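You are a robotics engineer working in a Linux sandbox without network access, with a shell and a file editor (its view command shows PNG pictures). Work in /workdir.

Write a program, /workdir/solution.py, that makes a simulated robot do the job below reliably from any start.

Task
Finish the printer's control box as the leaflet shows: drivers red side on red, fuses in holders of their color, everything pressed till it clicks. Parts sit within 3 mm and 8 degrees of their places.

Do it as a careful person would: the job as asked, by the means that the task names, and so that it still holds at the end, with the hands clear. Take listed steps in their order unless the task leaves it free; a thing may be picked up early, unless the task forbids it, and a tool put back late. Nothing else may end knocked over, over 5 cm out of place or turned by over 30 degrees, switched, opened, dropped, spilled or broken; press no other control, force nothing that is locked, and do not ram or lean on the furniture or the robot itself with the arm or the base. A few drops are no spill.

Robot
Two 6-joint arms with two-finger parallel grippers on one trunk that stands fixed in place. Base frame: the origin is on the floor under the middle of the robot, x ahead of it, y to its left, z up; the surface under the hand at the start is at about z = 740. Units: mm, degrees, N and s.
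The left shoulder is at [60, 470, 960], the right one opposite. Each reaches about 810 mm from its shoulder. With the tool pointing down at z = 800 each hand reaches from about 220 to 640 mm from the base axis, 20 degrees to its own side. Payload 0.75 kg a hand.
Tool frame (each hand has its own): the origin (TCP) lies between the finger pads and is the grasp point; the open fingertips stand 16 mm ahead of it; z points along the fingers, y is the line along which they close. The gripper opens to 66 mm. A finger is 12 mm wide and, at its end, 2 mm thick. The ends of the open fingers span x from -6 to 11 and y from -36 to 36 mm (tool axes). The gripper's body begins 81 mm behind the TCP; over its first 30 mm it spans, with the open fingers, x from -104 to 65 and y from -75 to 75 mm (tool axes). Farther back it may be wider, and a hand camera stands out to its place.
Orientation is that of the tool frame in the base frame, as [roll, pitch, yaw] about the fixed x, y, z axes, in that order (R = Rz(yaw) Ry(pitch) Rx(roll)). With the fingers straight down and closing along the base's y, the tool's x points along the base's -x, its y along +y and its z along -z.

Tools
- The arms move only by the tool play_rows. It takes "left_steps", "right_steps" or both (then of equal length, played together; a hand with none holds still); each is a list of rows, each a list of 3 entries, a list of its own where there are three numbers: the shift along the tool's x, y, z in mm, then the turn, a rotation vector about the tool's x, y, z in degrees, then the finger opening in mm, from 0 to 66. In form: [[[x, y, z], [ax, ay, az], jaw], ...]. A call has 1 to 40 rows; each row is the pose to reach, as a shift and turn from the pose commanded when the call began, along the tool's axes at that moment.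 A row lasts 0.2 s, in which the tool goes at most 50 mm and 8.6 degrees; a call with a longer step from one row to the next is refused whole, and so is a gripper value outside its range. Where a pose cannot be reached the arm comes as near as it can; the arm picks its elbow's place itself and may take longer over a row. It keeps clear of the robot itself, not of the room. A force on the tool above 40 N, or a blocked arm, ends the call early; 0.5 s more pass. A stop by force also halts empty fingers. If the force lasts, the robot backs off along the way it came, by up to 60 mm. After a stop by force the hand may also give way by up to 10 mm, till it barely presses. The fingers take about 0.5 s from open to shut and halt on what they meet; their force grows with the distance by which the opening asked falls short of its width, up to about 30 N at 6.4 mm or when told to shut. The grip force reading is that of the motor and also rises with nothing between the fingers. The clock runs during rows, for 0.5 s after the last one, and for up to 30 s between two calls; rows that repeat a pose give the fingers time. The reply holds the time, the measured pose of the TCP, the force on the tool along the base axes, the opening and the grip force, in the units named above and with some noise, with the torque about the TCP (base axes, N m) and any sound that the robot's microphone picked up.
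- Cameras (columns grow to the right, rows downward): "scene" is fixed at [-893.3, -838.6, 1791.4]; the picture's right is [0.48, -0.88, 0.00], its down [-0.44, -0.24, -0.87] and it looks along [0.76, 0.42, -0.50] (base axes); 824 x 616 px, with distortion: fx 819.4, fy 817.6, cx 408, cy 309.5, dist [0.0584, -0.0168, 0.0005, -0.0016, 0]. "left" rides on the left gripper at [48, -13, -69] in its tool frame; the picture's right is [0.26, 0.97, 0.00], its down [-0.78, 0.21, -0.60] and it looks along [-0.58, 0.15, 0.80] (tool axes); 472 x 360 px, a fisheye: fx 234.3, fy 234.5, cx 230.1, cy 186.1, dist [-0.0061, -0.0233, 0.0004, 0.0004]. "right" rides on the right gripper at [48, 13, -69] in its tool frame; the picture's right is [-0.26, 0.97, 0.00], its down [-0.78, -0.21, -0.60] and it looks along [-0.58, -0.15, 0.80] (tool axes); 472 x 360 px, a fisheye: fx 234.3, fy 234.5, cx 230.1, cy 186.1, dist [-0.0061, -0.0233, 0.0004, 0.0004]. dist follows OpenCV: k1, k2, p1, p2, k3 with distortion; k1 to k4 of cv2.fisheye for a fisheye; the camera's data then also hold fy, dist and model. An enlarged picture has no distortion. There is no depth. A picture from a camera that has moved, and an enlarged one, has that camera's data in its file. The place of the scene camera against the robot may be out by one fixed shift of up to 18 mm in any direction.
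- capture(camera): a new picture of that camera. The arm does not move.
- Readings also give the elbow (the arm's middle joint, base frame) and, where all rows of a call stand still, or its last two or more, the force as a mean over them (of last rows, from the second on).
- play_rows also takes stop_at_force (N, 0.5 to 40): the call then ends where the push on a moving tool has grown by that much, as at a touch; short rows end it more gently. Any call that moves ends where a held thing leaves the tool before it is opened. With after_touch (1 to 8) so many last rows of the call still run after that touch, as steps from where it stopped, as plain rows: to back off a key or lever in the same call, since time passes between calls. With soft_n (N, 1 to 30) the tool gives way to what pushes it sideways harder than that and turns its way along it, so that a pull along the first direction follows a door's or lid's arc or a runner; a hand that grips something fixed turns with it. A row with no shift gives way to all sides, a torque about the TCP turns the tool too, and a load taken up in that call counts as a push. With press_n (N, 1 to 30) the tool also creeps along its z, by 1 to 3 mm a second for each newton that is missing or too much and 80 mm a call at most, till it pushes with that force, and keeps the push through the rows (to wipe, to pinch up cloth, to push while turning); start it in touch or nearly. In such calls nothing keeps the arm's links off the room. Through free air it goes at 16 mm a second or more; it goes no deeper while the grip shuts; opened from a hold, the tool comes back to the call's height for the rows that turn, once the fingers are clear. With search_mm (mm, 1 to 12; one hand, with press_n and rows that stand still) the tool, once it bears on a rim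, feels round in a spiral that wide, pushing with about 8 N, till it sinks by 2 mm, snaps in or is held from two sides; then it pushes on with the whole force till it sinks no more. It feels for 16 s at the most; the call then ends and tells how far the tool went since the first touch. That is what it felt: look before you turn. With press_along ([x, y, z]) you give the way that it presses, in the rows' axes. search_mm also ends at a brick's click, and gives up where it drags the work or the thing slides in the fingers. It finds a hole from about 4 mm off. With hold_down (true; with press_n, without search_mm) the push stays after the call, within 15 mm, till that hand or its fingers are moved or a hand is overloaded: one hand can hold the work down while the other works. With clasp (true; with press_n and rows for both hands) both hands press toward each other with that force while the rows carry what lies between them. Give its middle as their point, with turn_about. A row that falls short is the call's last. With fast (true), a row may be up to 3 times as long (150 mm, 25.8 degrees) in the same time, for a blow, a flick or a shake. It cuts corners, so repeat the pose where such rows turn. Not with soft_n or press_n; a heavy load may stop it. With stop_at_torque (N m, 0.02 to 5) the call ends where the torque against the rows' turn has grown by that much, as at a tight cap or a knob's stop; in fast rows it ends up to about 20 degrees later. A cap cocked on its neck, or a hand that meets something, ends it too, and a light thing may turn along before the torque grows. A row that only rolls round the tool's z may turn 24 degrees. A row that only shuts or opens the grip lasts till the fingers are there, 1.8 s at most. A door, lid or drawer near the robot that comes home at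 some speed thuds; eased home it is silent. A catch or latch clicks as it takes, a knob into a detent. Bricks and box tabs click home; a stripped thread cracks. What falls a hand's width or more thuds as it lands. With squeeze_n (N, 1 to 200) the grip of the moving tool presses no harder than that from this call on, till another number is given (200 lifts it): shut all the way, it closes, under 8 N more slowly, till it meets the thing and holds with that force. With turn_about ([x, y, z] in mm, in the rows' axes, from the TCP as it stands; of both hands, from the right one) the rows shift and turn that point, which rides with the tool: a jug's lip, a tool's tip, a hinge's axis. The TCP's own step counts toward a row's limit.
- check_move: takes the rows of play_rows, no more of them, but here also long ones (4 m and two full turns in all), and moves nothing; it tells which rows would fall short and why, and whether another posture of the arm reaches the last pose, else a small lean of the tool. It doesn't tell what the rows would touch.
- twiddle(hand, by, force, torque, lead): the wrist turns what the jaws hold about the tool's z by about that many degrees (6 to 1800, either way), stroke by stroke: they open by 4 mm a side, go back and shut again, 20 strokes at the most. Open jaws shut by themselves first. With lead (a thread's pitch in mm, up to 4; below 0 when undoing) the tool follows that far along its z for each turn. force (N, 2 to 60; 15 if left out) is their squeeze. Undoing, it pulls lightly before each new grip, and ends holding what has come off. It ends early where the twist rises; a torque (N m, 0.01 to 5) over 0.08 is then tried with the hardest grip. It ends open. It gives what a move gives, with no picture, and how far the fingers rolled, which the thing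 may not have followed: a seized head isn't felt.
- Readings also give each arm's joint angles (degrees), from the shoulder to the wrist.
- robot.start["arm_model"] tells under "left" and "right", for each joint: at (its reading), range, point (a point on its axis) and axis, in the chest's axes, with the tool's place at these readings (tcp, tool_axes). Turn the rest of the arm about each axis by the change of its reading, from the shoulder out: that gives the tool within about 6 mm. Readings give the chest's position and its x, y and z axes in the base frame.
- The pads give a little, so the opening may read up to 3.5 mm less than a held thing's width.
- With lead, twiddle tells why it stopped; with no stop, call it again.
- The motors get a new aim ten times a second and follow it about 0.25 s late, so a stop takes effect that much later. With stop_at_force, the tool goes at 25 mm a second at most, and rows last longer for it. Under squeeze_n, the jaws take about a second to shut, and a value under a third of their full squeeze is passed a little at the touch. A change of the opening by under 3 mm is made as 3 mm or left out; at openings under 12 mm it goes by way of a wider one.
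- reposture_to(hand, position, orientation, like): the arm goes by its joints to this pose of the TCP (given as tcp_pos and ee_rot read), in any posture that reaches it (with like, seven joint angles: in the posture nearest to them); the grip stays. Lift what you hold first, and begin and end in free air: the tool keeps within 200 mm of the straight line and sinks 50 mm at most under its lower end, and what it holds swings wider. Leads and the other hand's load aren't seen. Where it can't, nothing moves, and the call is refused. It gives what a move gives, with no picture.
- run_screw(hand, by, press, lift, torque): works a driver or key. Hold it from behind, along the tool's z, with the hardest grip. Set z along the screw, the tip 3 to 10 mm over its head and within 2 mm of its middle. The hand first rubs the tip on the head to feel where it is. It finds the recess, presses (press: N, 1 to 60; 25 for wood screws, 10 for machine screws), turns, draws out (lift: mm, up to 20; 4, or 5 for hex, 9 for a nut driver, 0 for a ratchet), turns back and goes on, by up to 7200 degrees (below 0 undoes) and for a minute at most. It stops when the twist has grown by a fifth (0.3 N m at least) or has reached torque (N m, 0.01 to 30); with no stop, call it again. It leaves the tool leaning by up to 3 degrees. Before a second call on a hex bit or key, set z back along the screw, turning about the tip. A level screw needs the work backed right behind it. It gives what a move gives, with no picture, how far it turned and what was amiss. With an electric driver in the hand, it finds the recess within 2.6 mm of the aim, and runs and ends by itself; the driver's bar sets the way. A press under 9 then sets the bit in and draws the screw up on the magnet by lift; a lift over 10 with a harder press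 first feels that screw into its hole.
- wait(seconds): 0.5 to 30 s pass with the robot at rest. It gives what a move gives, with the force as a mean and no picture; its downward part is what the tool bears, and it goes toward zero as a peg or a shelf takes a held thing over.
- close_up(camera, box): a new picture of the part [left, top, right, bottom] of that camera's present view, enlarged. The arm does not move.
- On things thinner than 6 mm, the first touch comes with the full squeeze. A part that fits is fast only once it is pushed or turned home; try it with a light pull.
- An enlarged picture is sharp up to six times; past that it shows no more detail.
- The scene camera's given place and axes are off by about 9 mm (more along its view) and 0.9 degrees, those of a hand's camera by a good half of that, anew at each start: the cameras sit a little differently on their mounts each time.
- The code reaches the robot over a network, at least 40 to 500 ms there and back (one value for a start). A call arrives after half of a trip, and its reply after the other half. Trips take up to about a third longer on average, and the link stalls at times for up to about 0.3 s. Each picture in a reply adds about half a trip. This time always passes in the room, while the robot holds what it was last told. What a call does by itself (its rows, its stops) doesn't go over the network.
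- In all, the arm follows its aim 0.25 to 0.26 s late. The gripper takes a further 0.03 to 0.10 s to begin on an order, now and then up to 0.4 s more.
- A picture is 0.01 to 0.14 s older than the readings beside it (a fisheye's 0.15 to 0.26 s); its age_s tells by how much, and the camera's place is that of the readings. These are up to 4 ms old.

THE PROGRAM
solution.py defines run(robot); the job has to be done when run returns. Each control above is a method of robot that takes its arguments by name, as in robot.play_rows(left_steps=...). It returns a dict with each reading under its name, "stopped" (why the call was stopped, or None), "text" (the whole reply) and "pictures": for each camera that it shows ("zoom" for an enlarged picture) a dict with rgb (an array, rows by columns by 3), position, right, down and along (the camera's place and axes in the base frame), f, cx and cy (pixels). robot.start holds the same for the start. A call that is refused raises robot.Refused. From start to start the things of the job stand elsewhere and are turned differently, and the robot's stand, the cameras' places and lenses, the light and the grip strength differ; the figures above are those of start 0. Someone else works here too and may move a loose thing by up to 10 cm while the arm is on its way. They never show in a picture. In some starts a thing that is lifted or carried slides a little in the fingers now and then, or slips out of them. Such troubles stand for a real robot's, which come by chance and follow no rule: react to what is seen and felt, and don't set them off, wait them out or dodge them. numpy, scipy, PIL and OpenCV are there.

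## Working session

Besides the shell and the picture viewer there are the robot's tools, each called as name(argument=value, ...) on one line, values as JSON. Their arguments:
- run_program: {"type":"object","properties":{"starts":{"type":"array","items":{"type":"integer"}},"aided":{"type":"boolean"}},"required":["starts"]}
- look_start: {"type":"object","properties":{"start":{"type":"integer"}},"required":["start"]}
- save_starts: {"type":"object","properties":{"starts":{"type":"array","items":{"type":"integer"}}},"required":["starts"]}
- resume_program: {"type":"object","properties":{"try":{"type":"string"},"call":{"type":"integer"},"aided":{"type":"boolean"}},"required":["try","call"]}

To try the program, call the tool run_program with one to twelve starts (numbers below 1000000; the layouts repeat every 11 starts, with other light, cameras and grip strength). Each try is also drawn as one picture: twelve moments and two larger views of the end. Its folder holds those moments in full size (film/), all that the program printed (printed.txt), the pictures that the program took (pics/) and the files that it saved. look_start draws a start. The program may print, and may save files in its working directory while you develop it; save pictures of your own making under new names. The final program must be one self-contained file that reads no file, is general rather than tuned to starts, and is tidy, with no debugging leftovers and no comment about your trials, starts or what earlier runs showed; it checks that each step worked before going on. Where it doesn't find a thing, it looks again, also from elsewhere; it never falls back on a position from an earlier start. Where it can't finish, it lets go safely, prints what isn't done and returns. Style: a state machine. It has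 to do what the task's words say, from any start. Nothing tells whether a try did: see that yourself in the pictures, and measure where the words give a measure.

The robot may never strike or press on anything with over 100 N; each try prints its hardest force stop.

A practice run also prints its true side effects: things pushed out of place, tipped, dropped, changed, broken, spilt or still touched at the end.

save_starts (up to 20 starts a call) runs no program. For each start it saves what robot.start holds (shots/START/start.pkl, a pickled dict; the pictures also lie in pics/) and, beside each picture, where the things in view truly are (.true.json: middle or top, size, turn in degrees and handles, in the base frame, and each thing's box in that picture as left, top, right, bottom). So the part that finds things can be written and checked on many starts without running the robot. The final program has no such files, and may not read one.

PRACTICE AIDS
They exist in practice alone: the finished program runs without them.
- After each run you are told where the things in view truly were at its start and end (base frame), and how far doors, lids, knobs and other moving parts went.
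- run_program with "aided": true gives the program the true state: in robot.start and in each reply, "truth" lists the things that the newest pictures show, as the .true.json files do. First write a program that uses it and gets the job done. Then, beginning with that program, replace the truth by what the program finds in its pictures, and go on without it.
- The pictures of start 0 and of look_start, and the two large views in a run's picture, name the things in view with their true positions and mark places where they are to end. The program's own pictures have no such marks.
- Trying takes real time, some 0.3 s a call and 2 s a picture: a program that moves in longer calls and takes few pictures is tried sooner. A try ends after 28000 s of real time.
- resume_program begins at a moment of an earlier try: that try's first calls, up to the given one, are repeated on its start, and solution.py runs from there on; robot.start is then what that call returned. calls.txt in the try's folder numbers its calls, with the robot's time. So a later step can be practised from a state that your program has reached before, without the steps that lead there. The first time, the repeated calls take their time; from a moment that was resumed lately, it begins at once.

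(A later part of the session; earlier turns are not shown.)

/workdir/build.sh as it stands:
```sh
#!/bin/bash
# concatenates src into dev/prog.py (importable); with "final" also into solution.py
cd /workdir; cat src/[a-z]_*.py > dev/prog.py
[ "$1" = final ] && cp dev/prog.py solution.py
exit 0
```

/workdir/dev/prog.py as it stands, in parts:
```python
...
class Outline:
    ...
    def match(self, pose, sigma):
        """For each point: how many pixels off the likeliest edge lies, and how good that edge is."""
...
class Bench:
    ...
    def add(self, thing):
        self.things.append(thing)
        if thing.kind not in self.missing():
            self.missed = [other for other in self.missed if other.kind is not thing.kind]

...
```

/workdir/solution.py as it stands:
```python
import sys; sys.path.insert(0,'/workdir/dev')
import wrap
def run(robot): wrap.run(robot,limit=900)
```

run_program(starts=[143,144,145,146,147,148,149,150,151,154,159,170], aided=false)

```text
start 143: the program ran to its end; ended at 1321 s after 491 calls; force stops 0; side effects: none; picture: runs/052_start143/film.png
truly, at the start (base frame, mm): control box middle [620.0, -102.0, 784.0], turned 90.0 degrees; stepper driver middle [300.0, 68.0, 747.0], turned -118.0 degrees; stepper driver middle [480.0, 91.0, 747.0], turned 145.0 degrees; stepper driver middle [496.0, -108.0, 747.0], turned 156.0 degrees; stepper driver middle [422.0, -118.0, 747.0], turned -45.0 degrees; red fuse middle [593.0, 170.0, 743.0], turned -141.0 degrees; yellow fuse middle [495.0, 133.0, 743.0], turned -180.0 degrees; box cover middle [550.0, -367.0, 768.0], turned 28.0 degrees; menu knob middle [428.0, -229.0, 749.0], turned -43.0 degrees
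truly, at the end (base frame, mm): control box middle [413.0, -201.0, 784.0], turned 88.0 degrees; stepper driver middle [390.0, -207.0, 800.0], turned 88.0 degrees; stepper driver middle [388.0, -263.0, 800.0], turned 88.0 degrees; stepper driver middle [389.0, -235.0, 800.0], turned 88.0 degrees; stepper driver middle [391.0, -179.0, 800.0], turned 87.0 degrees; red fuse middle [392.0, -153.0, 798.0], turned 87.0 degrees; yellow fuse middle [393.0, -131.0, 798.0], turned 87.0 degrees; box cover middle [413.0, -201.0, 808.0], turned 88.0 degrees; menu knob middle [446.0, -142.0, 828.0], turned 19.0 degrees
c262 pick: the driver is not where it was
end c491 left 0 catches 8 real 2615

start 144: the program ran to its end; ended at 1301 s after 504 calls; force stops 0; side effects: none; picture: runs/052_start144/film.png
truly, at the start (base frame, mm): control box middle [394.0, -30.0, 784.0], turned 90.0 degrees; stepper driver middle [464.0, 196.0, 747.0], turned -76.0 degrees; stepper driver middle [473.0, 131.0, 747.0], turned 112.0 degrees; stepper driver middle [674.0, 122.0, 747.0], turned 80.0 degrees; stepper driver middle [533.0, -23.0, 747.0], turned -67.0 degrees; red fuse middle [533.0, -72.0, 743.0], turned -3.0 degrees; yellow fuse middle [295.0, 82.0, 743.0], turned -165.0 degrees; box cover middle [557.0, -237.0, 768.0], turned -174.0 degrees; menu knob middle [536.0, 97.0, 749.0], turned 33.0 degrees; fuse rack middle [647.0, 205.0, 746.0], turned -90.0 degrees
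truly, at the end (base frame, mm): control box middle [326.0, -107.0, 784.0], turned 95.0 degrees; box cover middle [326.0, -107.0, 808.0], turned 95.0 degrees; menu knob middle [352.0, -45.0, 828.0], turned 6.0 degrees
c410 offer: the right hand stopped: stopped in row 6 (right hand): the held thing left the tool; the commanded pose is now the measured one
end c504 left 0 catches 8 real 2522

start 145: the program ran to its end; ended at 1249 s after 443 calls; force stops 0; side effects: none; picture: runs/052_start145/film.png
truly, at the start (base frame, mm): control box middle [547.0, 0.0, 784.0], turned -90.0 degrees; stepper driver middle [581.0, -128.0, 747.0], turned 20.0 degrees; stepper driver middle [310.0, 141.0, 747.0], turned -142.0 degrees; stepper driver middle [361.0, 56.0, 747.0], turned -167.0 degrees; stepper driver middle [622.0, 125.0, 747.0], turned 121.0 degrees; red fuse middle [613.0, 270.0, 743.0], turned -52.0 degrees; yellow fuse middle [478.0, 201.0, 743.0], turned 172.0 degrees; box cover middle [546.0, -393.0, 768.0], turned -96.0 degrees; menu knob middle [345.0, 0.0, 749.0], turned 99.0 degrees; fuse rack middle [647.0, 205.0, 746.0], turned -90.0 degrees
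truly, at the end (base frame, mm): control box middle [387.0, -195.0, 784.0], turned -101.0 degrees; yellow fuse middle [395.0, -267.0, 798.0], turned -101.0 degrees; box cover middle [387.0, -195.0, 808.0], turned -101.0 degrees; menu knob middle [346.0, -249.0, 828.0], turned 115.0 degrees
end c443 left 0 catches 8 real 2327

start 146: the program ran to its end; ended at 1297 s after 519 calls; force stops 0; side effects: none; picture: runs/052_start146/film.png
truly, at the start (base frame, mm): control box middle [531.0, -99.0, 784.0], turned 75.0 degrees; stepper driver middle [401.0, 172.0, 747.0], turned -53.0 degrees; stepper driver middle [379.0, -76.0, 747.0], turned -139.0 degrees; stepper driver middle [336.0, 53.0, 747.0], turned 111.0 degrees; stepper driver middle [417.0, 50.0, 747.0], turned 153.0 degrees; red fuse middle [580.0, -232.0, 743.0], turned 111.0 degrees; yellow fuse middle [421.0, 105.0, 743.0], turned 110.0 degrees; box cover middle [530.0, -371.0, 768.0], turned -25.0 degrees; menu knob middle [371.0, -156.0, 749.0], turned 95.0 degrees; fuse rack middle [647.0, 105.0, 746.0], turned -90.0 degrees
truly, at the end (base frame, mm): control box middle [367.0, -145.0, 784.0], turned 79.0 degrees; yellow fuse middle [358.0, -73.0, 798.0], turned -102.0 degrees; box cover middle [367.0, -145.0, 808.0], turned 79.0 degrees; menu knob middle [409.0, -92.0, 828.0], turned 69.0 degrees
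c148 offer: the right hand stopped: stopped in row 16 (right hand): the held thing left the tool; the commanded pose is now the measured one
end c519 left 0 catches 8 real 2604

start 147: the program ran to its end; ended at 1298 s after 520 calls; force stops 0; side effects: none; picture: runs/052_start147/film.png
truly, at the start (base frame, mm): control box middle [555.0, -6.0, 784.0], turned -7.0 degrees; stepper driver middle [585.0, 391.0, 747.0], turned 8.0 degrees; stepper driver middle [470.0, 272.0, 747.0], turned 56.0 degrees; stepper driver middle [392.0, 126.0, 747.0], turned -59.0 degrees; stepper driver middle [453.0, 120.0, 747.0], turned 126.0 degrees; red fuse middle [492.0, 318.0, 743.0], turned -119.0 degrees; yellow fuse middle [581.0, 220.0, 743.0], turned 45.0 degrees; box cover middle [553.0, -211.0, 768.0], turned -102.0 degrees; menu knob middle [408.0, -92.0, 749.0], turned 123.0 degrees; fuse rack middle [647.0, 255.0, 746.0], turned -90.0 degrees
truly, at the end (base frame, mm): control box middle [390.0, -148.0, 784.0], turned -4.0 degrees; yellow fuse middle [460.0, -131.0, 798.0], turned 176.0 degrees; box cover middle [390.0, -148.0, 808.0], turned -4.0 degrees; menu knob middle [447.0, -183.0, 828.0], turned 85.0 degrees
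end c520 left 0 catches 8 real 2577

start 148: the program ran to its end; ended at 1264 s after 524 calls; force stops 0; side effects: none; picture: runs/052_start148/film.png
truly, at the start (base frame, mm): control box middle [477.0, 75.0, 784.0], turned -99.0 degrees; stepper driver middle [628.0, 420.0, 747.0], turned 148.0 degrees; stepper driver middle [588.0, 377.0, 747.0], turned 83.0 degrees; stepper driver middle [388.0, 380.0, 747.0], turned -20.0 degrees; stepper driver middle [612.0, 127.0, 747.0], turned 103.0 degrees; red fuse middle [631.0, 56.0, 743.0], turned 109.0 degrees; yellow fuse middle [617.0, 258.0, 743.0], turned -94.0 degrees; box cover middle [525.0, -169.0, 768.0], turned -77.0 degrees; menu knob middle [280.0, -40.0, 749.0], turned -115.0 degrees; fuse rack middle [647.0, 305.0, 746.0], turned -90.0 degrees
truly, at the end (base frame, mm): control box middle [316.0, -121.0, 784.0], turned -99.0 degrees; yellow fuse middle [327.0, -192.0, 798.0], turned 81.0 degrees; box cover middle [316.0, -121.0, 808.0], turned -99.0 degrees; menu knob middle [276.0, -175.0, 828.0], turned -26.0 degrees; fuse rack middle [647.0, 305.0, 746.0], turned -90.0 degrees
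c87 set_down: the right hand stopped: stopped in row 5 (right hand): the held thing left the tool; the commanded pose is now the measured one
c95 pick: the cover is not where it was
c275 hand_over: the driver can't be handed over as it is held
c277 hand_over: the driver can't be handed over as it is held
end c524 left 0 catches 8 real 2447

start 149: the program ran to its end; ended at 1092 s after 464 calls; force stops 0; side effects: none; picture: runs/052_start149/film.png
truly, at the start (base frame, mm): control box middle [391.0, -71.0, 784.0], turned -35.0 degrees; stepper driver middle [512.0, 93.0, 747.0], turned 105.0 degrees; stepper driver middle [464.0, 201.0, 747.0], turned 63.0 degrees; stepper driver middle [551.0, 108.0, 747.0], turned -177.0 degrees; stepper driver middle [554.0, 177.0, 747.0], turned -151.0 degrees; red fuse middle [562.0, 30.0, 743.0], turned -40.0 degrees; yellow fuse middle [465.0, 77.0, 743.0], turned -103.0 degrees; box cover middle [647.0, -108.0, 768.0], turned 99.0 degrees; menu knob middle [448.0, -246.0, 749.0], turned 59.0 degrees; fuse rack middle [647.0, 205.0, 746.0], turned -90.0 degrees
truly, at the end (base frame, mm): control box middle [390.0, -73.0, 784.0], turned -36.0 degrees; stepper driver middle [397.0, -51.0, 800.0], turned -36.0 degrees; stepper driver middle [420.0, -68.0, 800.0], turned -37.0 degrees; red fuse middle [441.0, -84.0, 798.0], turned 143.0 degrees; yellow fuse middle [458.0, -97.0, 798.0], turned 143.0 degrees; box cover middle [390.0, -73.0, 808.0], turned -36.0 degrees; menu knob middle [420.0, -134.0, 828.0], turned 89.0 degrees
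end c464 left 0 catches 8 real 2162

start 150: the program ran to its end; ended at 1516 s after 608 calls; force stops 0; side effects: none; picture: runs/052_start150/film.png
truly, at the start (base frame, mm): control box middle [596.0, 125.0, 784.0], turned 160.0 degrees; stepper driver middle [524.0, -8.0, 747.0], turned -109.0 degrees; stepper driver middle [401.0, 171.0, 747.0], turned -122.0 degrees; stepper driver middle [524.0, 338.0, 747.0], turned 165.0 degrees; stepper driver middle [627.0, 328.0, 747.0], turned -164.0 degrees; red fuse middle [670.0, 422.0, 743.0], turned 114.0 degrees; yellow fuse middle [564.0, 290.0, 743.0], turned -96.0 degrees; box cover middle [599.0, -141.0, 768.0], turned 4.0 degrees; menu knob middle [472.0, -72.0, 749.0], turned 0.0 degrees
truly, at the end (base frame, mm): control box middle [436.0, 231.0, 784.0], turned 157.0 degrees; box cover middle [436.0, 231.0, 808.0], turned 156.0 degrees; menu knob middle [394.0, 284.0, 828.0], turned 92.0 degrees
c83 pick: the driver is not where it was
end c608 left 0 catches 8 real 2853

start 151: the program ran to its end; ended at 1276 s after 508 calls; force stops 0; side effects: none; picture: runs/052_start151/film.png
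truly, at the start (base frame, mm): control box middle [538.0, 22.0, 784.0], turned 7.0 degrees; stepper driver middle [444.0, 215.0, 747.0], turned 54.0 degrees; stepper driver middle [531.0, 205.0, 747.0], turned 87.0 degrees; stepper driver middle [344.0, 87.0, 747.0], turned -130.0 degrees; stepper driver middle [544.0, 155.0, 747.0], turned -30.0 degrees; red fuse middle [637.0, 197.0, 743.0], turned -52.0 degrees; yellow fuse middle [493.0, 140.0, 743.0], turned 21.0 degrees; box cover middle [510.0, -222.0, 768.0], turned -103.0 degrees; menu knob middle [326.0, -43.0, 749.0], turned -67.0 degrees
truly, at the end (base frame, mm): control box middle [385.0, -152.0, 784.0], turned 2.0 degrees; yellow fuse middle [453.0, -128.0, 798.0], turned -178.0 degrees; box cover middle [385.0, -152.0, 808.0], turned 2.0 degrees; menu knob middle [446.0, -181.0, 828.0], turned -62.0 degrees; fuse rack middle [647.0, 305.0, 746.0], turned -90.0 degrees
c117 pick: the driver is not where it was
end c508 left 0 catches 8 real 2466

start 154: the program ran to its end; ended at 1075 s after 465 calls; force stops 0; side effects: none; picture: runs/052_start154/film.png
truly, at the start (base frame, mm): control box middle [620.0, -102.0, 784.0], turned 90.0 degrees; stepper driver middle [300.0, 68.0, 747.0], turned -118.0 degrees; stepper driver middle [480.0, 91.0, 747.0], turned 145.0 degrees; stepper driver middle [496.0, -108.0, 747.0], turned 156.0 degrees; stepper driver middle [422.0, -118.0, 747.0], turned -45.0 degrees; red fuse middle [593.0, 170.0, 743.0], turned -141.0 degrees; yellow fuse middle [495.0, 133.0, 743.0], turned -180.0 degrees; box cover middle [550.0, -367.0, 768.0], turned 28.0 degrees; menu knob middle [428.0, -229.0, 749.0], turned -43.0 degrees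; fuse rack middle [647.0, 105.0, 746.0], turned -90.0 degrees
truly, at the end (base frame, mm): control box middle [421.0, -195.0, 784.0], turned 88.0 degrees; stepper driver middle [399.0, -201.0, 800.0], turned 88.0 degrees; stepper driver middle [400.0, -173.0, 800.0], turned 88.0 degrees; stepper driver middle [398.0, -229.0, 800.0], turned 88.0 degrees; stepper driver middle [397.0, -257.0, 800.0], turned 88.0 degrees; red fuse middle [401.0, -147.0, 798.0], turned 88.0 degrees; yellow fuse middle [401.0, -125.0, 798.0], turned 88.0 degrees; box cover middle [421.0, -195.0, 808.0], turned 88.0 degrees; menu knob middle [454.0, -136.0, 828.0], turned -27.0 degrees
c201 pick: the driver is not where it was
end c465 left 0 catches 8 real 2142

start 159: the program ran to its end; ended at 1282 s after 527 calls; force stops 0; side effects: none; picture: runs/052_start159/film.png
truly, at the start (base frame, mm): control box middle [477.0, 75.0, 784.0], turned -99.0 degrees; stepper driver middle [628.0, 420.0, 747.0], turned 148.0 degrees; stepper driver middle [587.0, 378.0, 747.0], turned 83.0 degrees; stepper driver middle [388.0, 380.0, 747.0], turned -20.0 degrees; stepper driver middle [612.0, 127.0, 747.0], turned 103.0 degrees; red fuse middle [631.0, 56.0, 743.0], turned 109.0 degrees; yellow fuse middle [616.0, 258.0, 743.0], turned -94.0 degrees; box cover middle [525.0, -168.0, 768.0], turned -77.0 degrees; menu knob middle [280.0, -39.0, 749.0], turned -115.0 degrees; fuse rack middle [647.0, 305.0, 746.0], turned -90.0 degrees
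truly, at the end (base frame, mm): control box middle [370.0, -133.0, 784.0], turned -104.0 degrees; box cover middle [370.0, -133.0, 808.0], turned -104.0 degrees; menu knob middle [325.0, -183.0, 828.0], turned -99.0 degrees; fuse rack middle [647.0, 305.0, 746.0], turned -90.0 degrees
c89 pick: the box is not where it was
c255 hand_over: the driver can't be handed over as it is held
c257 hand_over: the driver can't be handed over as it is held
end c527 left 0 catches 8 real 2475

start 170: the program ran to its end; ended at 1345 s after 559 calls; force stops 0; side effects: none; picture: runs/052_start170/film.png
truly, at the start (base frame, mm): control box middle [477.0, 75.0, 784.0], turned -99.0 degrees; stepper driver middle [628.0, 420.0, 747.0], turned 148.0 degrees; stepper driver middle [588.0, 377.0, 747.0], turned 83.0 degrees; stepper driver middle [388.0, 380.0, 747.0], turned -20.0 degrees; stepper driver middle [612.0, 127.0, 747.0], turned 103.0 degrees; red fuse middle [631.0, 56.0, 743.0], turned 109.0 degrees; yellow fuse middle [617.0, 258.0, 743.0], turned -94.0 degrees; box cover middle [525.0, -169.0, 768.0], turned -77.0 degrees; menu knob middle [280.0, -40.0, 749.0], turned -115.0 degrees; fuse rack middle [647.0, 305.0, 746.0], turned -90.0 degrees
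truly, at the end (base frame, mm): control box middle [390.0, -157.0, 784.0], turned -102.0 degrees; stepper driver middle [413.0, -155.0, 800.0], turned -101.0 degrees; stepper driver middle [418.0, -127.0, 800.0], turned -101.0 degrees; stepper driver middle [424.0, -100.0, 800.0], turned -101.0 degrees; stepper driver middle [407.0, -182.0, 800.0], turned -101.0 degrees; yellow fuse middle [397.0, -229.0, 799.0], turned 79.0 degrees; box cover middle [390.0, -157.0, 808.0], turned -102.0 degrees; menu knob middle [347.0, -210.0, 828.0], turned -90.0 degrees; fuse rack middle [648.0, 305.0, 746.0], turned -90.0 degrees
c272 hand_over: the driver can't be handed over as it is held
c274 hand_over: the driver can't be handed over as it is held
end c559 left 0 catches 8 real 2716
```

```bash
cd /workdir/runs; for p in 144:410 146:148 148:87; do d=052_start${p%:*}; c=${p#*:}; echo "== $d"; grep -B14 -A6 "c$c stopped" $d/log.txt | grep -E "plan |close_on|measure_hold \(|!!|heard|^[A-Z]" | cut -c1-150; done; echo; for d in 052_start148 052_start159 052_start170 052_start143 052_start154; do echo "== $d"; grep -A16 "plan .* fuse" $d/log.txt | grep -E "plan |close_on|measure_hold \(" | cut -c1-150; done
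```

```text
== 052_start144
CHOOSE c396 t1028 real1905
PLAN c396 t1028 real1905
   plan right fit cover (558.5 -244.8 782.5 | 179.5 0.2 -174.5) tilt 1 skew 0 w 30 44.0 slide None
PICK c396 t1028 real1905
   close_on c407 right miss [ 2.  -0.7  3.2  0.2  0.4  0. ] w 29.3 F [-7.8 -3.4  0.7] op 44
   measure_hold (-2.3 3.6 38.6 | -179.6 -0.7 -0.5) w 29.3
OFFER c409 t1066 real1973
!! offer: the right hand stopped: stopped in row 6 (right hand): the held thing left the tool; the commanded pose is now the measured one
RECOVER c410 t1069 real1980
CHOOSE c412 t1072 real1984
SEARCH c412 t1072 real1984
== 052_start146
   close_on c131 left miss [-0.2 -2.7  1.   0.2  0.1  0.2] w 19.6 F [ 0.2 -3.5  6.3] op 34
   measure_hold (-2.2 0.2 -9.6 | -8.3 77.3 -10.2) w 19.6
HAND_OVER c133 t307 real562
   close_on c143 right miss [-3.2  0.3 -0.9 -0.2 -0.6  0.2] w 8.1 F [ 0.  -0.9  1.4] op 25
   measure_hold (3.8 0.1 12.8 | -175.7 -0.7 90.2) w 8.1
OFFER c146 t343 real619
!! offer: the right hand stopped: stopped in row 16 (right hand): the held thing left the tool; the commanded pose is now the measured one
RECOVER c148 t354 real629
CHOOSE c150 t356 real630
SEARCH c150 t356 real630
== 052_start148
CHOOSE c74 t142 real305
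PLAN c74 t142 real305
   plan right move cover (528.8 -167.9 782.7 | 180.0 0.0 -76.5) tilt 0 skew 0 w 30 44.0 slide [ -83.8 -214.2    0. ]
PICK c74 t142 real306
   close_on c84 right miss [-0.4 -0.6 -0.7  0.2  0.1 -0.2] w 29.2 F [2.1 1.5 4.6] op 44
   measure_hold (0.9 3.3 43.9 | -179.8 -0.4 0.2) w 29.2
SET_DOWN c86 t174 real346
!! set_down: the right hand stopped: stopped in row 5 (right hand): the held thing left the tool; the commanded pose is now the measured one
RECOVER c87 t178 real352
CHOOSE c89 t180 real354
SEARCH c89 t180 real354

== 052_start148
   plan left pass red fuse (631.3 54.5 743.9 | -176.6 43.9 124.7) tilt 44 skew 12 w 18.4 36.4 slide None
   close_on c340 left miss [-3.9  0.5 -0.4  0.3 -0.6 -0.2] w 18.9 F [ 2.1 -1.6  0.7] op 36
   measure_hold (9.5 0.7 -5.9 | -0.7 48.5 179.2) w 18.9
   plan left move yellow fuse (616.5 261.0 740.8 | 178.6 16.0 -177.4) tilt 16 skew 6 w 19.2 35.2 slide None
   close_on c395 left miss [-1.2  0.2 -1.4 -0.3 -0.2  0.4] w 18.9 F [-5.6  1.6  1.6] op 35
   measure_hold (0.2 -2.8 0.8 | 90.1 72.7 179.0) w 18.9
   measure_hold (0.2 -2.8 0.8 | 89.9 72.8 178.9) w 18.9
   plan left pass yellow fuse (558.6 307.3 742.5 | -178.4 -8.0 78.0) tilt 8 skew 0 w 18.4 32.4 slide None
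   close_on c414 left miss [-1.  -3.9 -1.2  0.7  0.4  0. ] w 17.8 F [-1.3 -0.8  8.4] op 32
   measure_hold (-3.9 0.4 -0.4 | -1.3 81.5 -1.6) w 17.8
   close_on c424 right miss [-0.7 -0.  -0.8  0.2 -0.1 -0.3] w 4.8 F [ -6.7 -10.6   2.2] op 22
== 052_start159
   plan left pass red fuse (631.5 54.2 743.5 | -176.0 43.9 124.6) tilt 44 skew 12 w 18.4 36.4 slide None
   close_on c337 left miss [-2.6  2.8 -0.5 -0.2 -0.6 -0.2] w 17.8 F [ 1.5 -0.4  1.1] op 36
   measure_hold (5.8 0.5 -1.6 | 0.7 48.3 -178.5) w 17.8
   close_on c346 right miss [-0.2  0.2  0.1 -0.1 -0.1  0.2] w 4.8 F [-2.5 -6.5  3.4] op 22
   plan left move yellow fuse (614.2 261.3 740.4 | 178.0 16.0 177.2) tilt 16 skew 0 w 19.2 33.2 slide None
   close_on c387 left miss [-3.3  1.4 -0.6 -0.3 -0.7  0.1] w 18.8 F [-4.8  1.7  2.6] op 33
   measure_hold (1.9 -2.8 0.8 | 90.8 72.3 -179.2) w 18.8
   measure_hold (2.0 -2.8 0.7 | 90.0 72.2 -179.9) w 18.8
   plan left pass yellow fuse (545.3 264.1 742.6 | -178.3 -8.0 68.9) tilt 8 skew 0 w 18.4 32.4 slide None
   close_on c405 left miss [ 0.1 -5.3 -0.3  1.   0.3 -0.3] w 18.0 F [-5.3  2.   6.1] op 32
   measure_hold (-4.0 0.2 -1.9 | -5.8 82.6 -6.2) w 17.8
   close_on c414 right miss [-1.3  0.1  0.6  0.1 -0.1 -0.1] w 4.8 F [ -6.2 -10.    2.7] op 22
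   measure_hold (1.3 -0.2 4.0 | 179.9 -0.5 90.5) w 4.8
== 052_start170
   plan left pass red fuse (631.2 53.8 743.7 | -178.2 44.0 123.1) tilt 44 skew 12 w 18.4 36.4 slide None
   close_on c336 left miss [-2.  -0.2  0.   0.4 -0.2  0.1] w 18.4 F [-6.1  3.6  2.6] op 36
   measure_hold (6.3 0.6 -3.0 | 0.9 45.4 -178.6) w 18.2
   close_on c345 right miss [ 1.2 -1.6 -0.5 -0.  -0.1  0.1] w 4.9 F [-2.1 -3.9  1.8] op 22
   plan left move yellow fuse (614.6 261.1 740.2 | 178.6 8.0 176.6) tilt 8 skew 0 w 19.2 33.2 slide None
   close_on c386 left miss [-2.2 -2.  -0.9  0.1 -0.3  0.1] w 18.6 F [-9.4  4.1  2.7] op 33
   measure_hold (-0.8 -2.7 0.2 | 92.7 80.0 -177.2) w 18.6
   measure_hold (-0.7 -2.7 0.1 | 93.8 80.1 -176.2) w 18.6
   plan left pass yellow fuse (562.5 303.9 742.7 | -178.2 -8.0 73.5) tilt 8 skew 0 w 18.4 32.4 slide None
   close_on c407 left miss [-0.2 -3.6 -0.6  0.8 -0.   0.1] w 17.9 F [-4.6  0.1  6.1] op 32
   measure_hold (-4.4 0.4 -0.6 | 1.8 82.1 1.9) w 17.9
   close_on c417 right miss [ 0.8  0.1  0.9  0.  -0.2 -0.1] w 4.9 F [-4.9 -5.4  1.9] op 22
   measure_hold (-0.8 -0.4 4.5 | -179.3 -0.0 90.9) w 4.9
== 052_start143
   plan left pass red fuse (609.6 175.7 742.8 | -178.4 -32.0 33.0) tilt 32 skew 6 w 18.4 34.4 slide None
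   close_on c329 left miss [ 1.8  2.  -1.2 -0.3  0.6  0.8] w 18.0 F [-7.   5.4  3.1] op 34
   measure_hold (-5.8 0.2 -1.7 | 6.3 59.2 6.5) w 18.0
   close_on c339 right miss [-0.7 -0.1  0.9 -0.  -0.2  0.1] w 5.0 F [-2.7 -4.2  3.7] op 22
   plan left pass yellow fuse (509.9 135.1 742.4 | 178.5 -16.0 -0.7) tilt 16 skew 0 w 18.4 32.4 slide None
   close_on c380 left miss [ 0.6  1.5 -2.7 -0.1  0.  -0.5] w 18.0 F [ 0.8 -2.8  2.9] op 32
   measure_hold (-3.6 0.2 -1.0 | -3.2 75.6 -3.6) w 18.0
   close_on c390 right miss [-0.6 -0.5  0.9  0.1  0.1 -0.1] w 5.0 F [-4.3 -6.   1.9] op 22
== 052_start154
   plan left pass red fuse (607.6 175.3 742.5 | -180.0 -32.0 32.8) tilt 32 skew 6 w 18.4 34.4 slide None
   close_on c300 left miss [ 0.9  4.3 -1.8 -0.8  0.3  0.3] w 17.6 F [-3.9  2.4  2.2] op 34
   measure_hold (-4.1 0.2 -0.6 | 5.5 60.6 6.8) w 17.6
   close_on c309 right miss [-0.6 -0.4  0.4  0.1 -0.1  0.1] w 5.0 F [-4.3 -7.1  3.2] op 22
   plan left pass yellow fuse (507.5 134.8 741.1 | 178.8 -8.0 -0.2) tilt 8 skew 0 w 18.4 32.4 slide None
   close_on c353 left miss [ 1.7  0.9 -0.4 -0.2  0.3  0.1] w 18.7 F [-5.8  2.9  2.5] op 32
   measure_hold (-6.2 0.1 -1.9 | -10.2 82.4 -9.5) w 18.7
   close_on c363 right miss [-0.6 -0.   1.  -0.1 -0.2 -0. ] w 5.0 F [-3.3 -4.4  1.3] op 22
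   measure_hold (0.3 0.0 4.2 | -179.4 0.1 90.6) w 5.0
```

```bash
cd /workdir/runs; python3 - <<'E'
import glob,re,numpy as np
for run in ('038','052'):
    R={}
    for f in sorted(glob.glob(run+'*/log.txt')):
        st=None;kind=None
        for l in open(f):
            m=re.match(r'\s+plan \w+ \w+ (.*?) \(',l)
            if m: kind=m[1].split()[-1]
            if re.match(r'[A-Z_]+ c',l): st=l.split()[0]
            m=re.match(r'\s+measure_hold \((.*?)\|(.*?)\) w ([\d.]+)',l)
            if m and st=='HAND_OVER':
                x=np.array((m[1]+m[2]).split(),float);R.setdefault(kind,[]).append([x[0],x[1],x[2],abs(abs(x[3])-180),x[4],float(m[3])])
    for k,v in R.items():
        v=np.array(v);print(run,k,len(v),'mean',v.mean(0).round(1),'sd',v.std(0).round(1),'zmax',v[:,2].max())
E
for d in 052*; do echo -n "$d pushes: "; grep -c "^   push" $d/log.txt | tr '\n' ' '; grep -o "heard.*" $d/log.txt | sort | uniq -c | tr '\n' ' ' | cut -c1-200; echo; done
```

```text
038 driver 48 mean [ 0.4  0.2  9.8  1.5 -0.   8. ] sd [1.1 0.2 1.  1.2 0.6 0.1] zmax 11.3
038 fuse 24 mean [-0.4 -0.1  4.5  0.7  0.3  4.9] sd [1.  0.2 0.9 0.7 0.8 0.1] zmax 6.1
052 driver 48 mean [0.1 0.2 9.5 1.5 0.1 8. ] sd [1.6 0.3 0.9 1.2 0.5 0.1] zmax 12.8
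052 fuse 24 mean [ 0.1 -0.1  4.2  1.1 -0.2  4.9] sd [1.  0.3 1.1 1.8 0.9 0.1] zmax 6.9
052_start143 pushes: 29       8 heard snap 

052_start144 pushes: 30       8 heard snap 

052_start145 pushes: 26       8 heard snap 

052_start146 pushes: 37       8 heard snap 

052_start147 pushes: 37       8 heard snap 

052_start148 pushes: 35       8 heard snap 

052_start149 pushes: 25       8 heard snap 

052_start150 pushes: 34       8 heard snap 

052_start151 pushes: 32       8 heard snap 

052_start154 pushes: 31       8 heard snap 

052_start159 pushes: 33       8 heard snap 

052_start170 pushes: 42       8 heard snap 
```

```bash
cd /workdir; ./build.sh final; awk 'length>120{print FILENAME": "FNR}' solution.py; python3 - <<'E'
import re,ast,collections
s=open('/workdir/solution.py').read()
t=ast.parse(s)
names=set()
for n in ast.walk(t):
    if isinstance(n,(ast.FunctionDef,ast.ClassDef)): names.add(n.name)
    if isinstance(n,ast.Name) and isinstance(n.ctx,ast.Store): names.add(n.id)
    if isinstance(n,ast.Attribute) and isinstance(n.ctx,ast.Store): names.add(n.attr)
    if isinstance(n,ast.arg): names.add(n.arg)
    if isinstance(n,ast.alias): names.add(n.asname or n.name)
c=collections.Counter(re.findall(r'\w+',s))
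print([n for n in names if c[n]<2])
print(re.findall(r'(?i).*\b(?:open\(|pickle|truth|debug|trial|start \d|run \d|sys\.).*',s))
E
grep -n "^import\|^from" solution.py; tail -5 solution.py; cp -r src src_053; cp solution.py solution_053.py
```

```text
[]
[]
8:import contextlib
9:import copy
10:import functools
11:import itertools
12:from collections import Counter
13:from dataclasses import dataclass
15:import cv2
16:import numpy as np
17:from scipy.optimize import least_squares
18:from scipy.spatial.transform import Rotation
            self.park(hand)


def run(robot):
    Job(robot).run()
```

run_program(starts=[171,172,173,174,175,176,177,178,179,180,181,182], aided=false)

```text
start 171: the program ran to its end; ended at 1381 s after 517 calls; force stops 0; side effects: none; picture: runs/053_start171/film.png
truly, at the start (base frame, mm): control box middle [391.0, -71.0, 784.0], turned -35.0 degrees; stepper driver middle [512.0, 93.0, 747.0], turned 105.0 degrees; stepper driver middle [464.0, 201.0, 747.0], turned 63.0 degrees; stepper driver middle [551.0, 108.0, 747.0], turned -177.0 degrees; stepper driver middle [554.0, 177.0, 747.0], turned -151.0 degrees; red fuse middle [562.0, 30.0, 743.0], turned -40.0 degrees; yellow fuse middle [465.0, 77.0, 743.0], turned -103.0 degrees; box cover middle [647.0, -108.0, 768.0], turned 99.0 degrees; menu knob middle [448.0, -246.0, 749.0], turned 59.0 degrees; fuse rack middle [647.0, 205.0, 746.0], turned -90.0 degrees
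truly, at the end (base frame, mm): control box middle [391.0, -72.0, 784.0], turned -35.0 degrees; stepper driver middle [398.0, -50.0, 800.0], turned -35.0 degrees; stepper driver middle [421.0, -65.0, 800.0], turned -35.0 degrees; red fuse middle [442.0, -81.0, 798.0], turned 144.0 degrees; yellow fuse middle [460.0, -93.0, 798.0], turned 144.0 degrees; box cover middle [391.0, -72.0, 808.0], turned -35.0 degrees; menu knob middle [423.0, -131.0, 828.0], turned 80.0 degrees
pick: the driver is not where it was
align: the right hand stopped: stopped in row 4 (right hand): the held thing left the tool; the commanded pose is now the measured one
offer: the right hand stopped: stopped in row 4 (right hand): the held thing left the tool; the commanded pose is now the measured one
The control box is finished.

start 172: the program ran to its end; ended at 1407 s after 608 calls; force stops 0; side effects: none; picture: runs/053_start172/film.png
truly, at the start (base frame, mm): control box middle [596.0, 125.0, 784.0], turned 160.0 degrees; stepper driver middle [524.0, -8.0, 747.0], turned -109.0 degrees; stepper driver middle [401.0, 171.0, 747.0], turned -122.0 degrees; stepper driver middle [524.0, 338.0, 747.0], turned 165.0 degrees; stepper driver middle [627.0, 328.0, 747.0], turned -164.0 degrees; red fuse middle [670.0, 422.0, 743.0], turned 114.0 degrees; yellow fuse middle [564.0, 290.0, 743.0], turned -96.0 degrees; box cover middle [599.0, -141.0, 768.0], turned 4.0 degrees; menu knob middle [472.0, -72.0, 749.0], turned 0.0 degrees
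truly, at the end (base frame, mm): control box middle [449.0, 225.0, 784.0], turned 159.0 degrees; box cover middle [449.0, 225.0, 808.0], turned 159.0 degrees; menu knob middle [404.0, 276.0, 828.0], turned 72.0 degrees
pick: the cover is not where it was
The control box is finished.

start 173: the program ran to its end; ended at 1177 s after 513 calls; force stops 0; side effects: none; picture: runs/053_start173/film.png
truly, at the start (base frame, mm): control box middle [538.0, 22.0, 784.0], turned 7.0 degrees; stepper driver middle [444.0, 215.0, 747.0], turned 54.0 degrees; stepper driver middle [531.0, 206.0, 747.0], turned 87.0 degrees; stepper driver middle [344.0, 87.0, 747.0], turned -130.0 degrees; stepper driver middle [544.0, 155.0, 747.0], turned -30.0 degrees; red fuse middle [637.0, 197.0, 743.0], turned -52.0 degrees; yellow fuse middle [493.0, 140.0, 743.0], turned 21.0 degrees; box cover middle [510.0, -222.0, 768.0], turned -103.0 degrees; menu knob middle [326.0, -43.0, 749.0], turned -67.0 degrees; fuse rack middle [647.0, 305.0, 746.0], turned -90.0 degrees
truly, at the end (base frame, mm): control box middle [385.0, -148.0, 784.0], turned 4.0 degrees; yellow fuse middle [453.0, -122.0, 798.0], turned -179.0 degrees; box cover middle [385.0, -148.0, 808.0], turned 4.0 degrees; menu knob middle [447.0, -175.0, 828.0], turned -69.0 degrees; fuse rack middle [647.0, 305.0, 746.0], turned -90.0 degrees
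The control box is finished.

start 174: the program ran to its end; ended at 1274 s after 491 calls; force stops 0; side effects: none; picture: runs/053_start174/film.png
truly, at the start (base frame, mm): control box middle [568.0, -65.0, 784.0], turned -53.0 degrees; stepper driver middle [554.0, 107.0, 747.0], turned -141.0 degrees; stepper driver middle [312.0, 98.0, 747.0], turned -93.0 degrees; stepper driver middle [538.0, 211.0, 747.0], turned 18.0 degrees; stepper driver middle [615.0, 234.0, 747.0], turned -65.0 degrees; red fuse middle [426.0, 42.0, 743.0], turned 123.0 degrees; yellow fuse middle [479.0, 143.0, 743.0], turned -136.0 degrees; box cover middle [581.0, -317.0, 768.0], turned -106.0 degrees; menu knob middle [403.0, -240.0, 749.0], turned 122.0 degrees; fuse rack middle [647.0, 155.0, 746.0], turned -90.0 degrees
truly, at the end (base frame, mm): control box middle [389.0, -90.0, 784.0], turned -53.0 degrees; stepper driver middle [420.0, -94.0, 800.0], turned -54.0 degrees; stepper driver middle [370.0, -26.0, 800.0], turned -54.0 degrees; stepper driver middle [386.0, -49.0, 800.0], turned -53.0 degrees; stepper driver middle [403.0, -71.0, 800.0], turned -54.0 degrees; yellow fuse middle [448.0, -132.0, 798.0], turned 123.0 degrees; box cover middle [389.0, -90.0, 808.0], turned -53.0 degrees; menu knob middle [400.0, -156.0, 828.0], turned 137.0 degrees
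hand_over: the driver can't be handed over as it is held
The control box is finished.

start 175: the program ran to its end; ended at 1199 s after 446 calls; force stops 0; side effects: none; picture: runs/053_start175/film.png
truly, at the start (base frame, mm): control box middle [631.0, -68.0, 784.0], turned 17.0 degrees; stepper driver middle [329.0, -42.0, 747.0], turned -98.0 degrees; stepper driver middle [325.0, -95.0, 747.0], turned -15.0 degrees; stepper driver middle [483.0, 88.0, 747.0], turned 104.0 degrees; stepper driver middle [533.0, 131.0, 747.0], turned 84.0 degrees; red fuse middle [510.0, 172.0, 743.0], turned -149.0 degrees; yellow fuse middle [419.0, 162.0, 743.0], turned -81.0 degrees; box cover middle [540.0, -425.0, 768.0], turned -154.0 degrees; menu knob middle [496.0, -257.0, 749.0], turned -147.0 degrees; fuse rack middle [647.0, 105.0, 746.0], turned -90.0 degrees
truly, at the end (base frame, mm): control box middle [441.0, -212.0, 784.0], turned 16.0 degrees; yellow fuse middle [502.0, -173.0, 798.0], turned -166.0 degrees; box cover middle [441.0, -212.0, 808.0], turned 16.0 degrees; menu knob middle [508.0, -226.0, 828.0], turned 80.0 degrees
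The control box is finished.

start 176: the program ran to its end; ended at 1107 s after 488 calls; force stops 0; side effects: none; picture: runs/053_start176/film.png
truly, at the start (base frame, mm): control box middle [620.0, -102.0, 784.0], turned 90.0 degrees; stepper driver middle [300.0, 68.0, 747.0], turned -118.0 degrees; stepper driver middle [480.0, 91.0, 747.0], turned 145.0 degrees; stepper driver middle [496.0, -108.0, 747.0], turned 156.0 degrees; stepper driver middle [422.0, -118.0, 747.0], turned -45.0 degrees; red fuse middle [593.0, 170.0, 743.0], turned -141.0 degrees; yellow fuse middle [495.0, 133.0, 743.0], turned -180.0 degrees; box cover middle [550.0, -367.0, 768.0], turned 28.0 degrees; menu knob middle [428.0, -229.0, 749.0], turned -43.0 degrees; fuse rack middle [647.0, 105.0, 746.0], turned -90.0 degrees
truly, at the end (base frame, mm): control box middle [412.0, -200.0, 784.0], turned 86.0 degrees; stepper driver middle [390.0, -206.0, 800.0], turned 87.0 degrees; stepper driver middle [388.0, -233.0, 800.0], turned 87.0 degrees; stepper driver middle [392.0, -178.0, 800.0], turned 87.0 degrees; stepper driver middle [386.0, -261.0, 800.0], turned 88.0 degrees; red fuse middle [393.0, -152.0, 798.0], turned 86.0 degrees; yellow fuse middle [394.0, -130.0, 798.0], turned 87.0 degrees; box cover middle [412.0, -200.0, 808.0], turned 86.0 degrees; menu knob middle [447.0, -142.0, 828.0], turned -29.0 degrees
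The control box is finished.

start 177: the program ran to its end; ended at 1002 s after 416 calls; force stops 0; side effects: none; picture: runs/053_start177/film.png
truly, at the start (base frame, mm): control box middle [394.0, -30.0, 784.0], turned 90.0 degrees; stepper driver middle [464.0, 196.0, 747.0], turned -76.0 degrees; stepper driver middle [473.0, 131.0, 747.0], turned 112.0 degrees; stepper driver middle [674.0, 122.0, 747.0], turned 80.0 degrees; stepper driver middle [533.0, -23.0, 747.0], turned -67.0 degrees; red fuse middle [533.0, -72.0, 743.0], turned -3.0 degrees; yellow fuse middle [295.0, 82.0, 743.0], turned -165.0 degrees; box cover middle [557.0, -237.0, 768.0], turned -174.0 degrees; menu knob middle [536.0, 97.0, 749.0], turned 33.0 degrees
truly, at the end (base frame, mm): control box middle [326.0, -107.0, 784.0], turned 92.0 degrees; stepper driver middle [305.0, -143.0, 800.0], turned 91.0 degrees; stepper driver middle [306.0, -171.0, 800.0], turned 93.0 degrees; stepper driver middle [655.0, 41.0, 747.0], turned 56.0 degrees; stepper driver middle [304.0, -115.0, 800.0], turned 92.0 degrees; red fuse middle [302.0, -61.0, 798.0], turned 90.0 degrees; yellow fuse middle [302.0, -39.0, 798.0], turned 89.0 degrees; box cover middle [557.0, -237.0, 768.0], turned -174.0 degrees; menu knob middle [536.0, 97.0, 749.0], turned 33.0 degrees
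pick: the left hand closed to 0.0 mm, not 22.6 mm
pick: the driver is not where it was
plan: the driver can't be got at
plan: the driver can't be got at
plan: the driver can't be got at
plan: the driver can't be got at
plan: the driver can't be got at
plan: the driver can't be got at
plan: the driver can't be got at
plan: the driver can't be got at
plan: the driver can't be got at
plan: the driver can't be got at
plan: the driver can't be got at
plan: the driver can't be got at
plan: the driver can't be got at
plan: the driver can't be got at
plan: the driver can't be got at
Not fitted: driver, cover, knob.

start 178: the program ran to its end; ended at 1342 s after 528 calls; force stops 0; side effects: none; picture: runs/053_start178/film.png
truly, at the start (base frame, mm): control box middle [547.0, 0.0, 784.0], turned -90.0 degrees; stepper driver middle [581.0, -128.0, 747.0], turned 20.0 degrees; stepper driver middle [310.0, 141.0, 747.0], turned -142.0 degrees; stepper driver middle [361.0, 56.0, 747.0], turned -167.0 degrees; stepper driver middle [622.0, 125.0, 747.0], turned 121.0 degrees; red fuse middle [613.0, 271.0, 743.0], turned -52.0 degrees; yellow fuse middle [478.0, 201.0, 743.0], turned 172.0 degrees; box cover middle [546.0, -393.0, 768.0], turned -96.0 degrees; menu knob middle [345.0, 0.0, 749.0], turned 99.0 degrees; fuse rack middle [647.0, 205.0, 746.0], turned -90.0 degrees
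truly, at the end (base frame, mm): control box middle [384.0, -198.0, 784.0], turned -101.0 degrees; yellow fuse middle [393.0, -269.0, 798.0], turned -100.0 degrees; box cover middle [384.0, -198.0, 808.0], turned -101.0 degrees; menu knob middle [343.0, -251.0, 828.0], turned 95.0 degrees
hand_over: the driver can't be handed over as it is held
hand_over: the driver can't be handed over as it is held
The control box is finished.

start 179: the program ran to its end; ended at 1167 s after 494 calls; force stops 0; side effects: none; picture: runs/053_start179/film.png
truly, at the start (base frame, mm): control box middle [531.0, -99.0, 784.0], turned 75.0 degrees; stepper driver middle [401.0, 172.0, 747.0], turned -53.0 degrees; stepper driver middle [379.0, -76.0, 747.0], turned -139.0 degrees; stepper driver middle [336.0, 53.0, 747.0], turned 111.0 degrees; stepper driver middle [417.0, 50.0, 747.0], turned 153.0 degrees; red fuse middle [580.0, -232.0, 743.0], turned 111.0 degrees; yellow fuse middle [421.0, 105.0, 743.0], turned 110.0 degrees; box cover middle [530.0, -371.0, 768.0], turned -25.0 degrees; menu knob middle [371.0, -156.0, 749.0], turned 95.0 degrees; fuse rack middle [647.0, 105.0, 746.0], turned -90.0 degrees
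truly, at the end (base frame, mm): control box middle [369.0, -141.0, 784.0], turned 80.0 degrees; yellow fuse middle [359.0, -70.0, 798.0], turned 79.0 degrees; box cover middle [369.0, -141.0, 808.0], turned 80.0 degrees; menu knob middle [410.0, -88.0, 828.0], turned 109.0 degrees
The control box is finished.

start 180: the program ran to its end; ended at 1309 s after 506 calls; force stops 0; side effects: none; picture: runs/053_start180/film.png
truly, at the start (base frame, mm): control box middle [555.0, -6.0, 784.0], turned -7.0 degrees; stepper driver middle [585.0, 391.0, 747.0], turned 8.0 degrees; stepper driver middle [470.0, 272.0, 747.0], turned 56.0 degrees; stepper driver middle [392.0, 126.0, 747.0], turned -59.0 degrees; stepper driver middle [453.0, 121.0, 747.0], turned 126.0 degrees; red fuse middle [492.0, 318.0, 743.0], turned -119.0 degrees; yellow fuse middle [581.0, 220.0, 743.0], turned 45.0 degrees; box cover middle [553.0, -211.0, 768.0], turned -102.0 degrees; menu knob middle [408.0, -91.0, 749.0], turned 123.0 degrees; fuse rack middle [647.0, 255.0, 746.0], turned -90.0 degrees
truly, at the end (base frame, mm): control box middle [391.0, -150.0, 784.0], turned -5.0 degrees; yellow fuse middle [462.0, -134.0, 798.0], turned 174.0 degrees; box cover middle [391.0, -150.0, 808.0], turned -5.0 degrees; menu knob middle [448.0, -187.0, 828.0], turned 100.0 degrees
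offer: the right hand stopped: stopped in row 5 (right hand): the held thing left the tool; the commanded pose is now the measured one
offer: the right hand stopped: stopped in row 5 (right hand): the held thing left the tool; the commanded pose is now the measured one
The control box is finished.

start 181: the program ran to its end; ended at 1125 s after 489 calls; force stops 0; side effects: none; picture: runs/053_start181/film.png
truly, at the start (base frame, mm): control box middle [477.0, 75.0, 784.0], turned -99.0 degrees; stepper driver middle [628.0, 420.0, 747.0], turned 148.0 degrees; stepper driver middle [588.0, 377.0, 747.0], turned 83.0 degrees; stepper driver middle [388.0, 380.0, 747.0], turned -20.0 degrees; stepper driver middle [612.0, 127.0, 747.0], turned 103.0 degrees; red fuse middle [631.0, 56.0, 743.0], turned 109.0 degrees; yellow fuse middle [617.0, 258.0, 743.0], turned -94.0 degrees; box cover middle [525.0, -169.0, 768.0], turned -77.0 degrees; menu knob middle [280.0, -40.0, 749.0], turned -115.0 degrees; fuse rack middle [647.0, 305.0, 746.0], turned -90.0 degrees
truly, at the end (base frame, mm): control box middle [396.0, -152.0, 784.0], turned -99.0 degrees; stepper driver middle [419.0, -149.0, 800.0], turned -100.0 degrees; stepper driver middle [423.0, -121.0, 800.0], turned -99.0 degrees; stepper driver middle [428.0, -94.0, 800.0], turned -99.0 degrees; stepper driver middle [414.0, -177.0, 800.0], turned -100.0 degrees; yellow fuse middle [406.0, -224.0, 798.0], turned 83.0 degrees; box cover middle [396.0, -152.0, 808.0], turned -99.0 degrees; menu knob middle [355.0, -206.0, 828.0], turned -52.0 degrees; fuse rack middle [647.0, 305.0, 746.0], turned -90.0 degrees
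pick: the right hand stopped: stopped in row 7 (right hand): the held thing left the tool; the commanded pose is now the measured one
The control box is finished.

start 182: the program ran to its end; ended at 1230 s after 488 calls; force stops 0; side effects: none; picture: runs/053_start182/film.png
truly, at the start (base frame, mm): control box middle [391.0, -71.0, 784.0], turned -34.0 degrees; stepper driver middle [512.0, 93.0, 747.0], turned 105.0 degrees; stepper driver middle [464.0, 201.0, 747.0], turned 63.0 degrees; stepper driver middle [551.0, 108.0, 747.0], turned -177.0 degrees; stepper driver middle [554.0, 178.0, 747.0], turned -151.0 degrees; red fuse middle [562.0, 30.0, 743.0], turned -40.0 degrees; yellow fuse middle [465.0, 78.0, 743.0], turned -103.0 degrees; box cover middle [647.0, -108.0, 768.0], turned 99.0 degrees; menu knob middle [448.0, -246.0, 749.0], turned 59.0 degrees
truly, at the end (base frame, mm): control box middle [390.0, -73.0, 784.0], turned -36.0 degrees; stepper driver middle [397.0, -51.0, 800.0], turned -36.0 degrees; stepper driver middle [420.0, -67.0, 800.0], turned -36.0 degrees; red fuse middle [441.0, -83.0, 798.0], turned 144.0 degrees; yellow fuse middle [459.0, -96.0, 798.0], turned 142.0 degrees; box cover middle [390.0, -73.0, 808.0], turned -36.0 degrees; menu knob middle [421.0, -133.0, 828.0], turned 59.0 degrees
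pick: the red fuse is not where it was
The control box is finished.
```

```bash
cd /workdir; cmp solution.py solution_053.py && echo same; ls; ls -d tries/* 2>/dev/null | tail -20; grep -n "squeeze" src/*
```

```text
same
build.sh
data
dev
marks
pics
runs
shots
solution.py
solution_039.py
solution_050.py
solution_053.py
src
src_031
src_036
src_037
src_038
src_039
src_044
src_048
src_049
src_050
src_053
start0
src/d_arm.py:208:    def grip(self, jaw, squeeze=FULL_SQUEEZE):
src/d_arm.py:209:        self.play([], jaw, rest=5, squeeze_n=squeeze)
src/e_bench.py:36:    squeeze: float = FULL_SQUEEZE   # for picking it up; a flat part springs out of a hard grip
src/e_bench.py:65:        twin=shift(z=12.6) @ turn(x=180), turns=(0, 180), entry=6.6, play=1.3, snug=4.2, squeeze=9)
src/g_job.py:87:        hand.grip(0, FULL_SQUEEZE if grasp.use == "fit" else grasp.thing.kind.squeeze)grep: src/__pycache__: Is a directory
```

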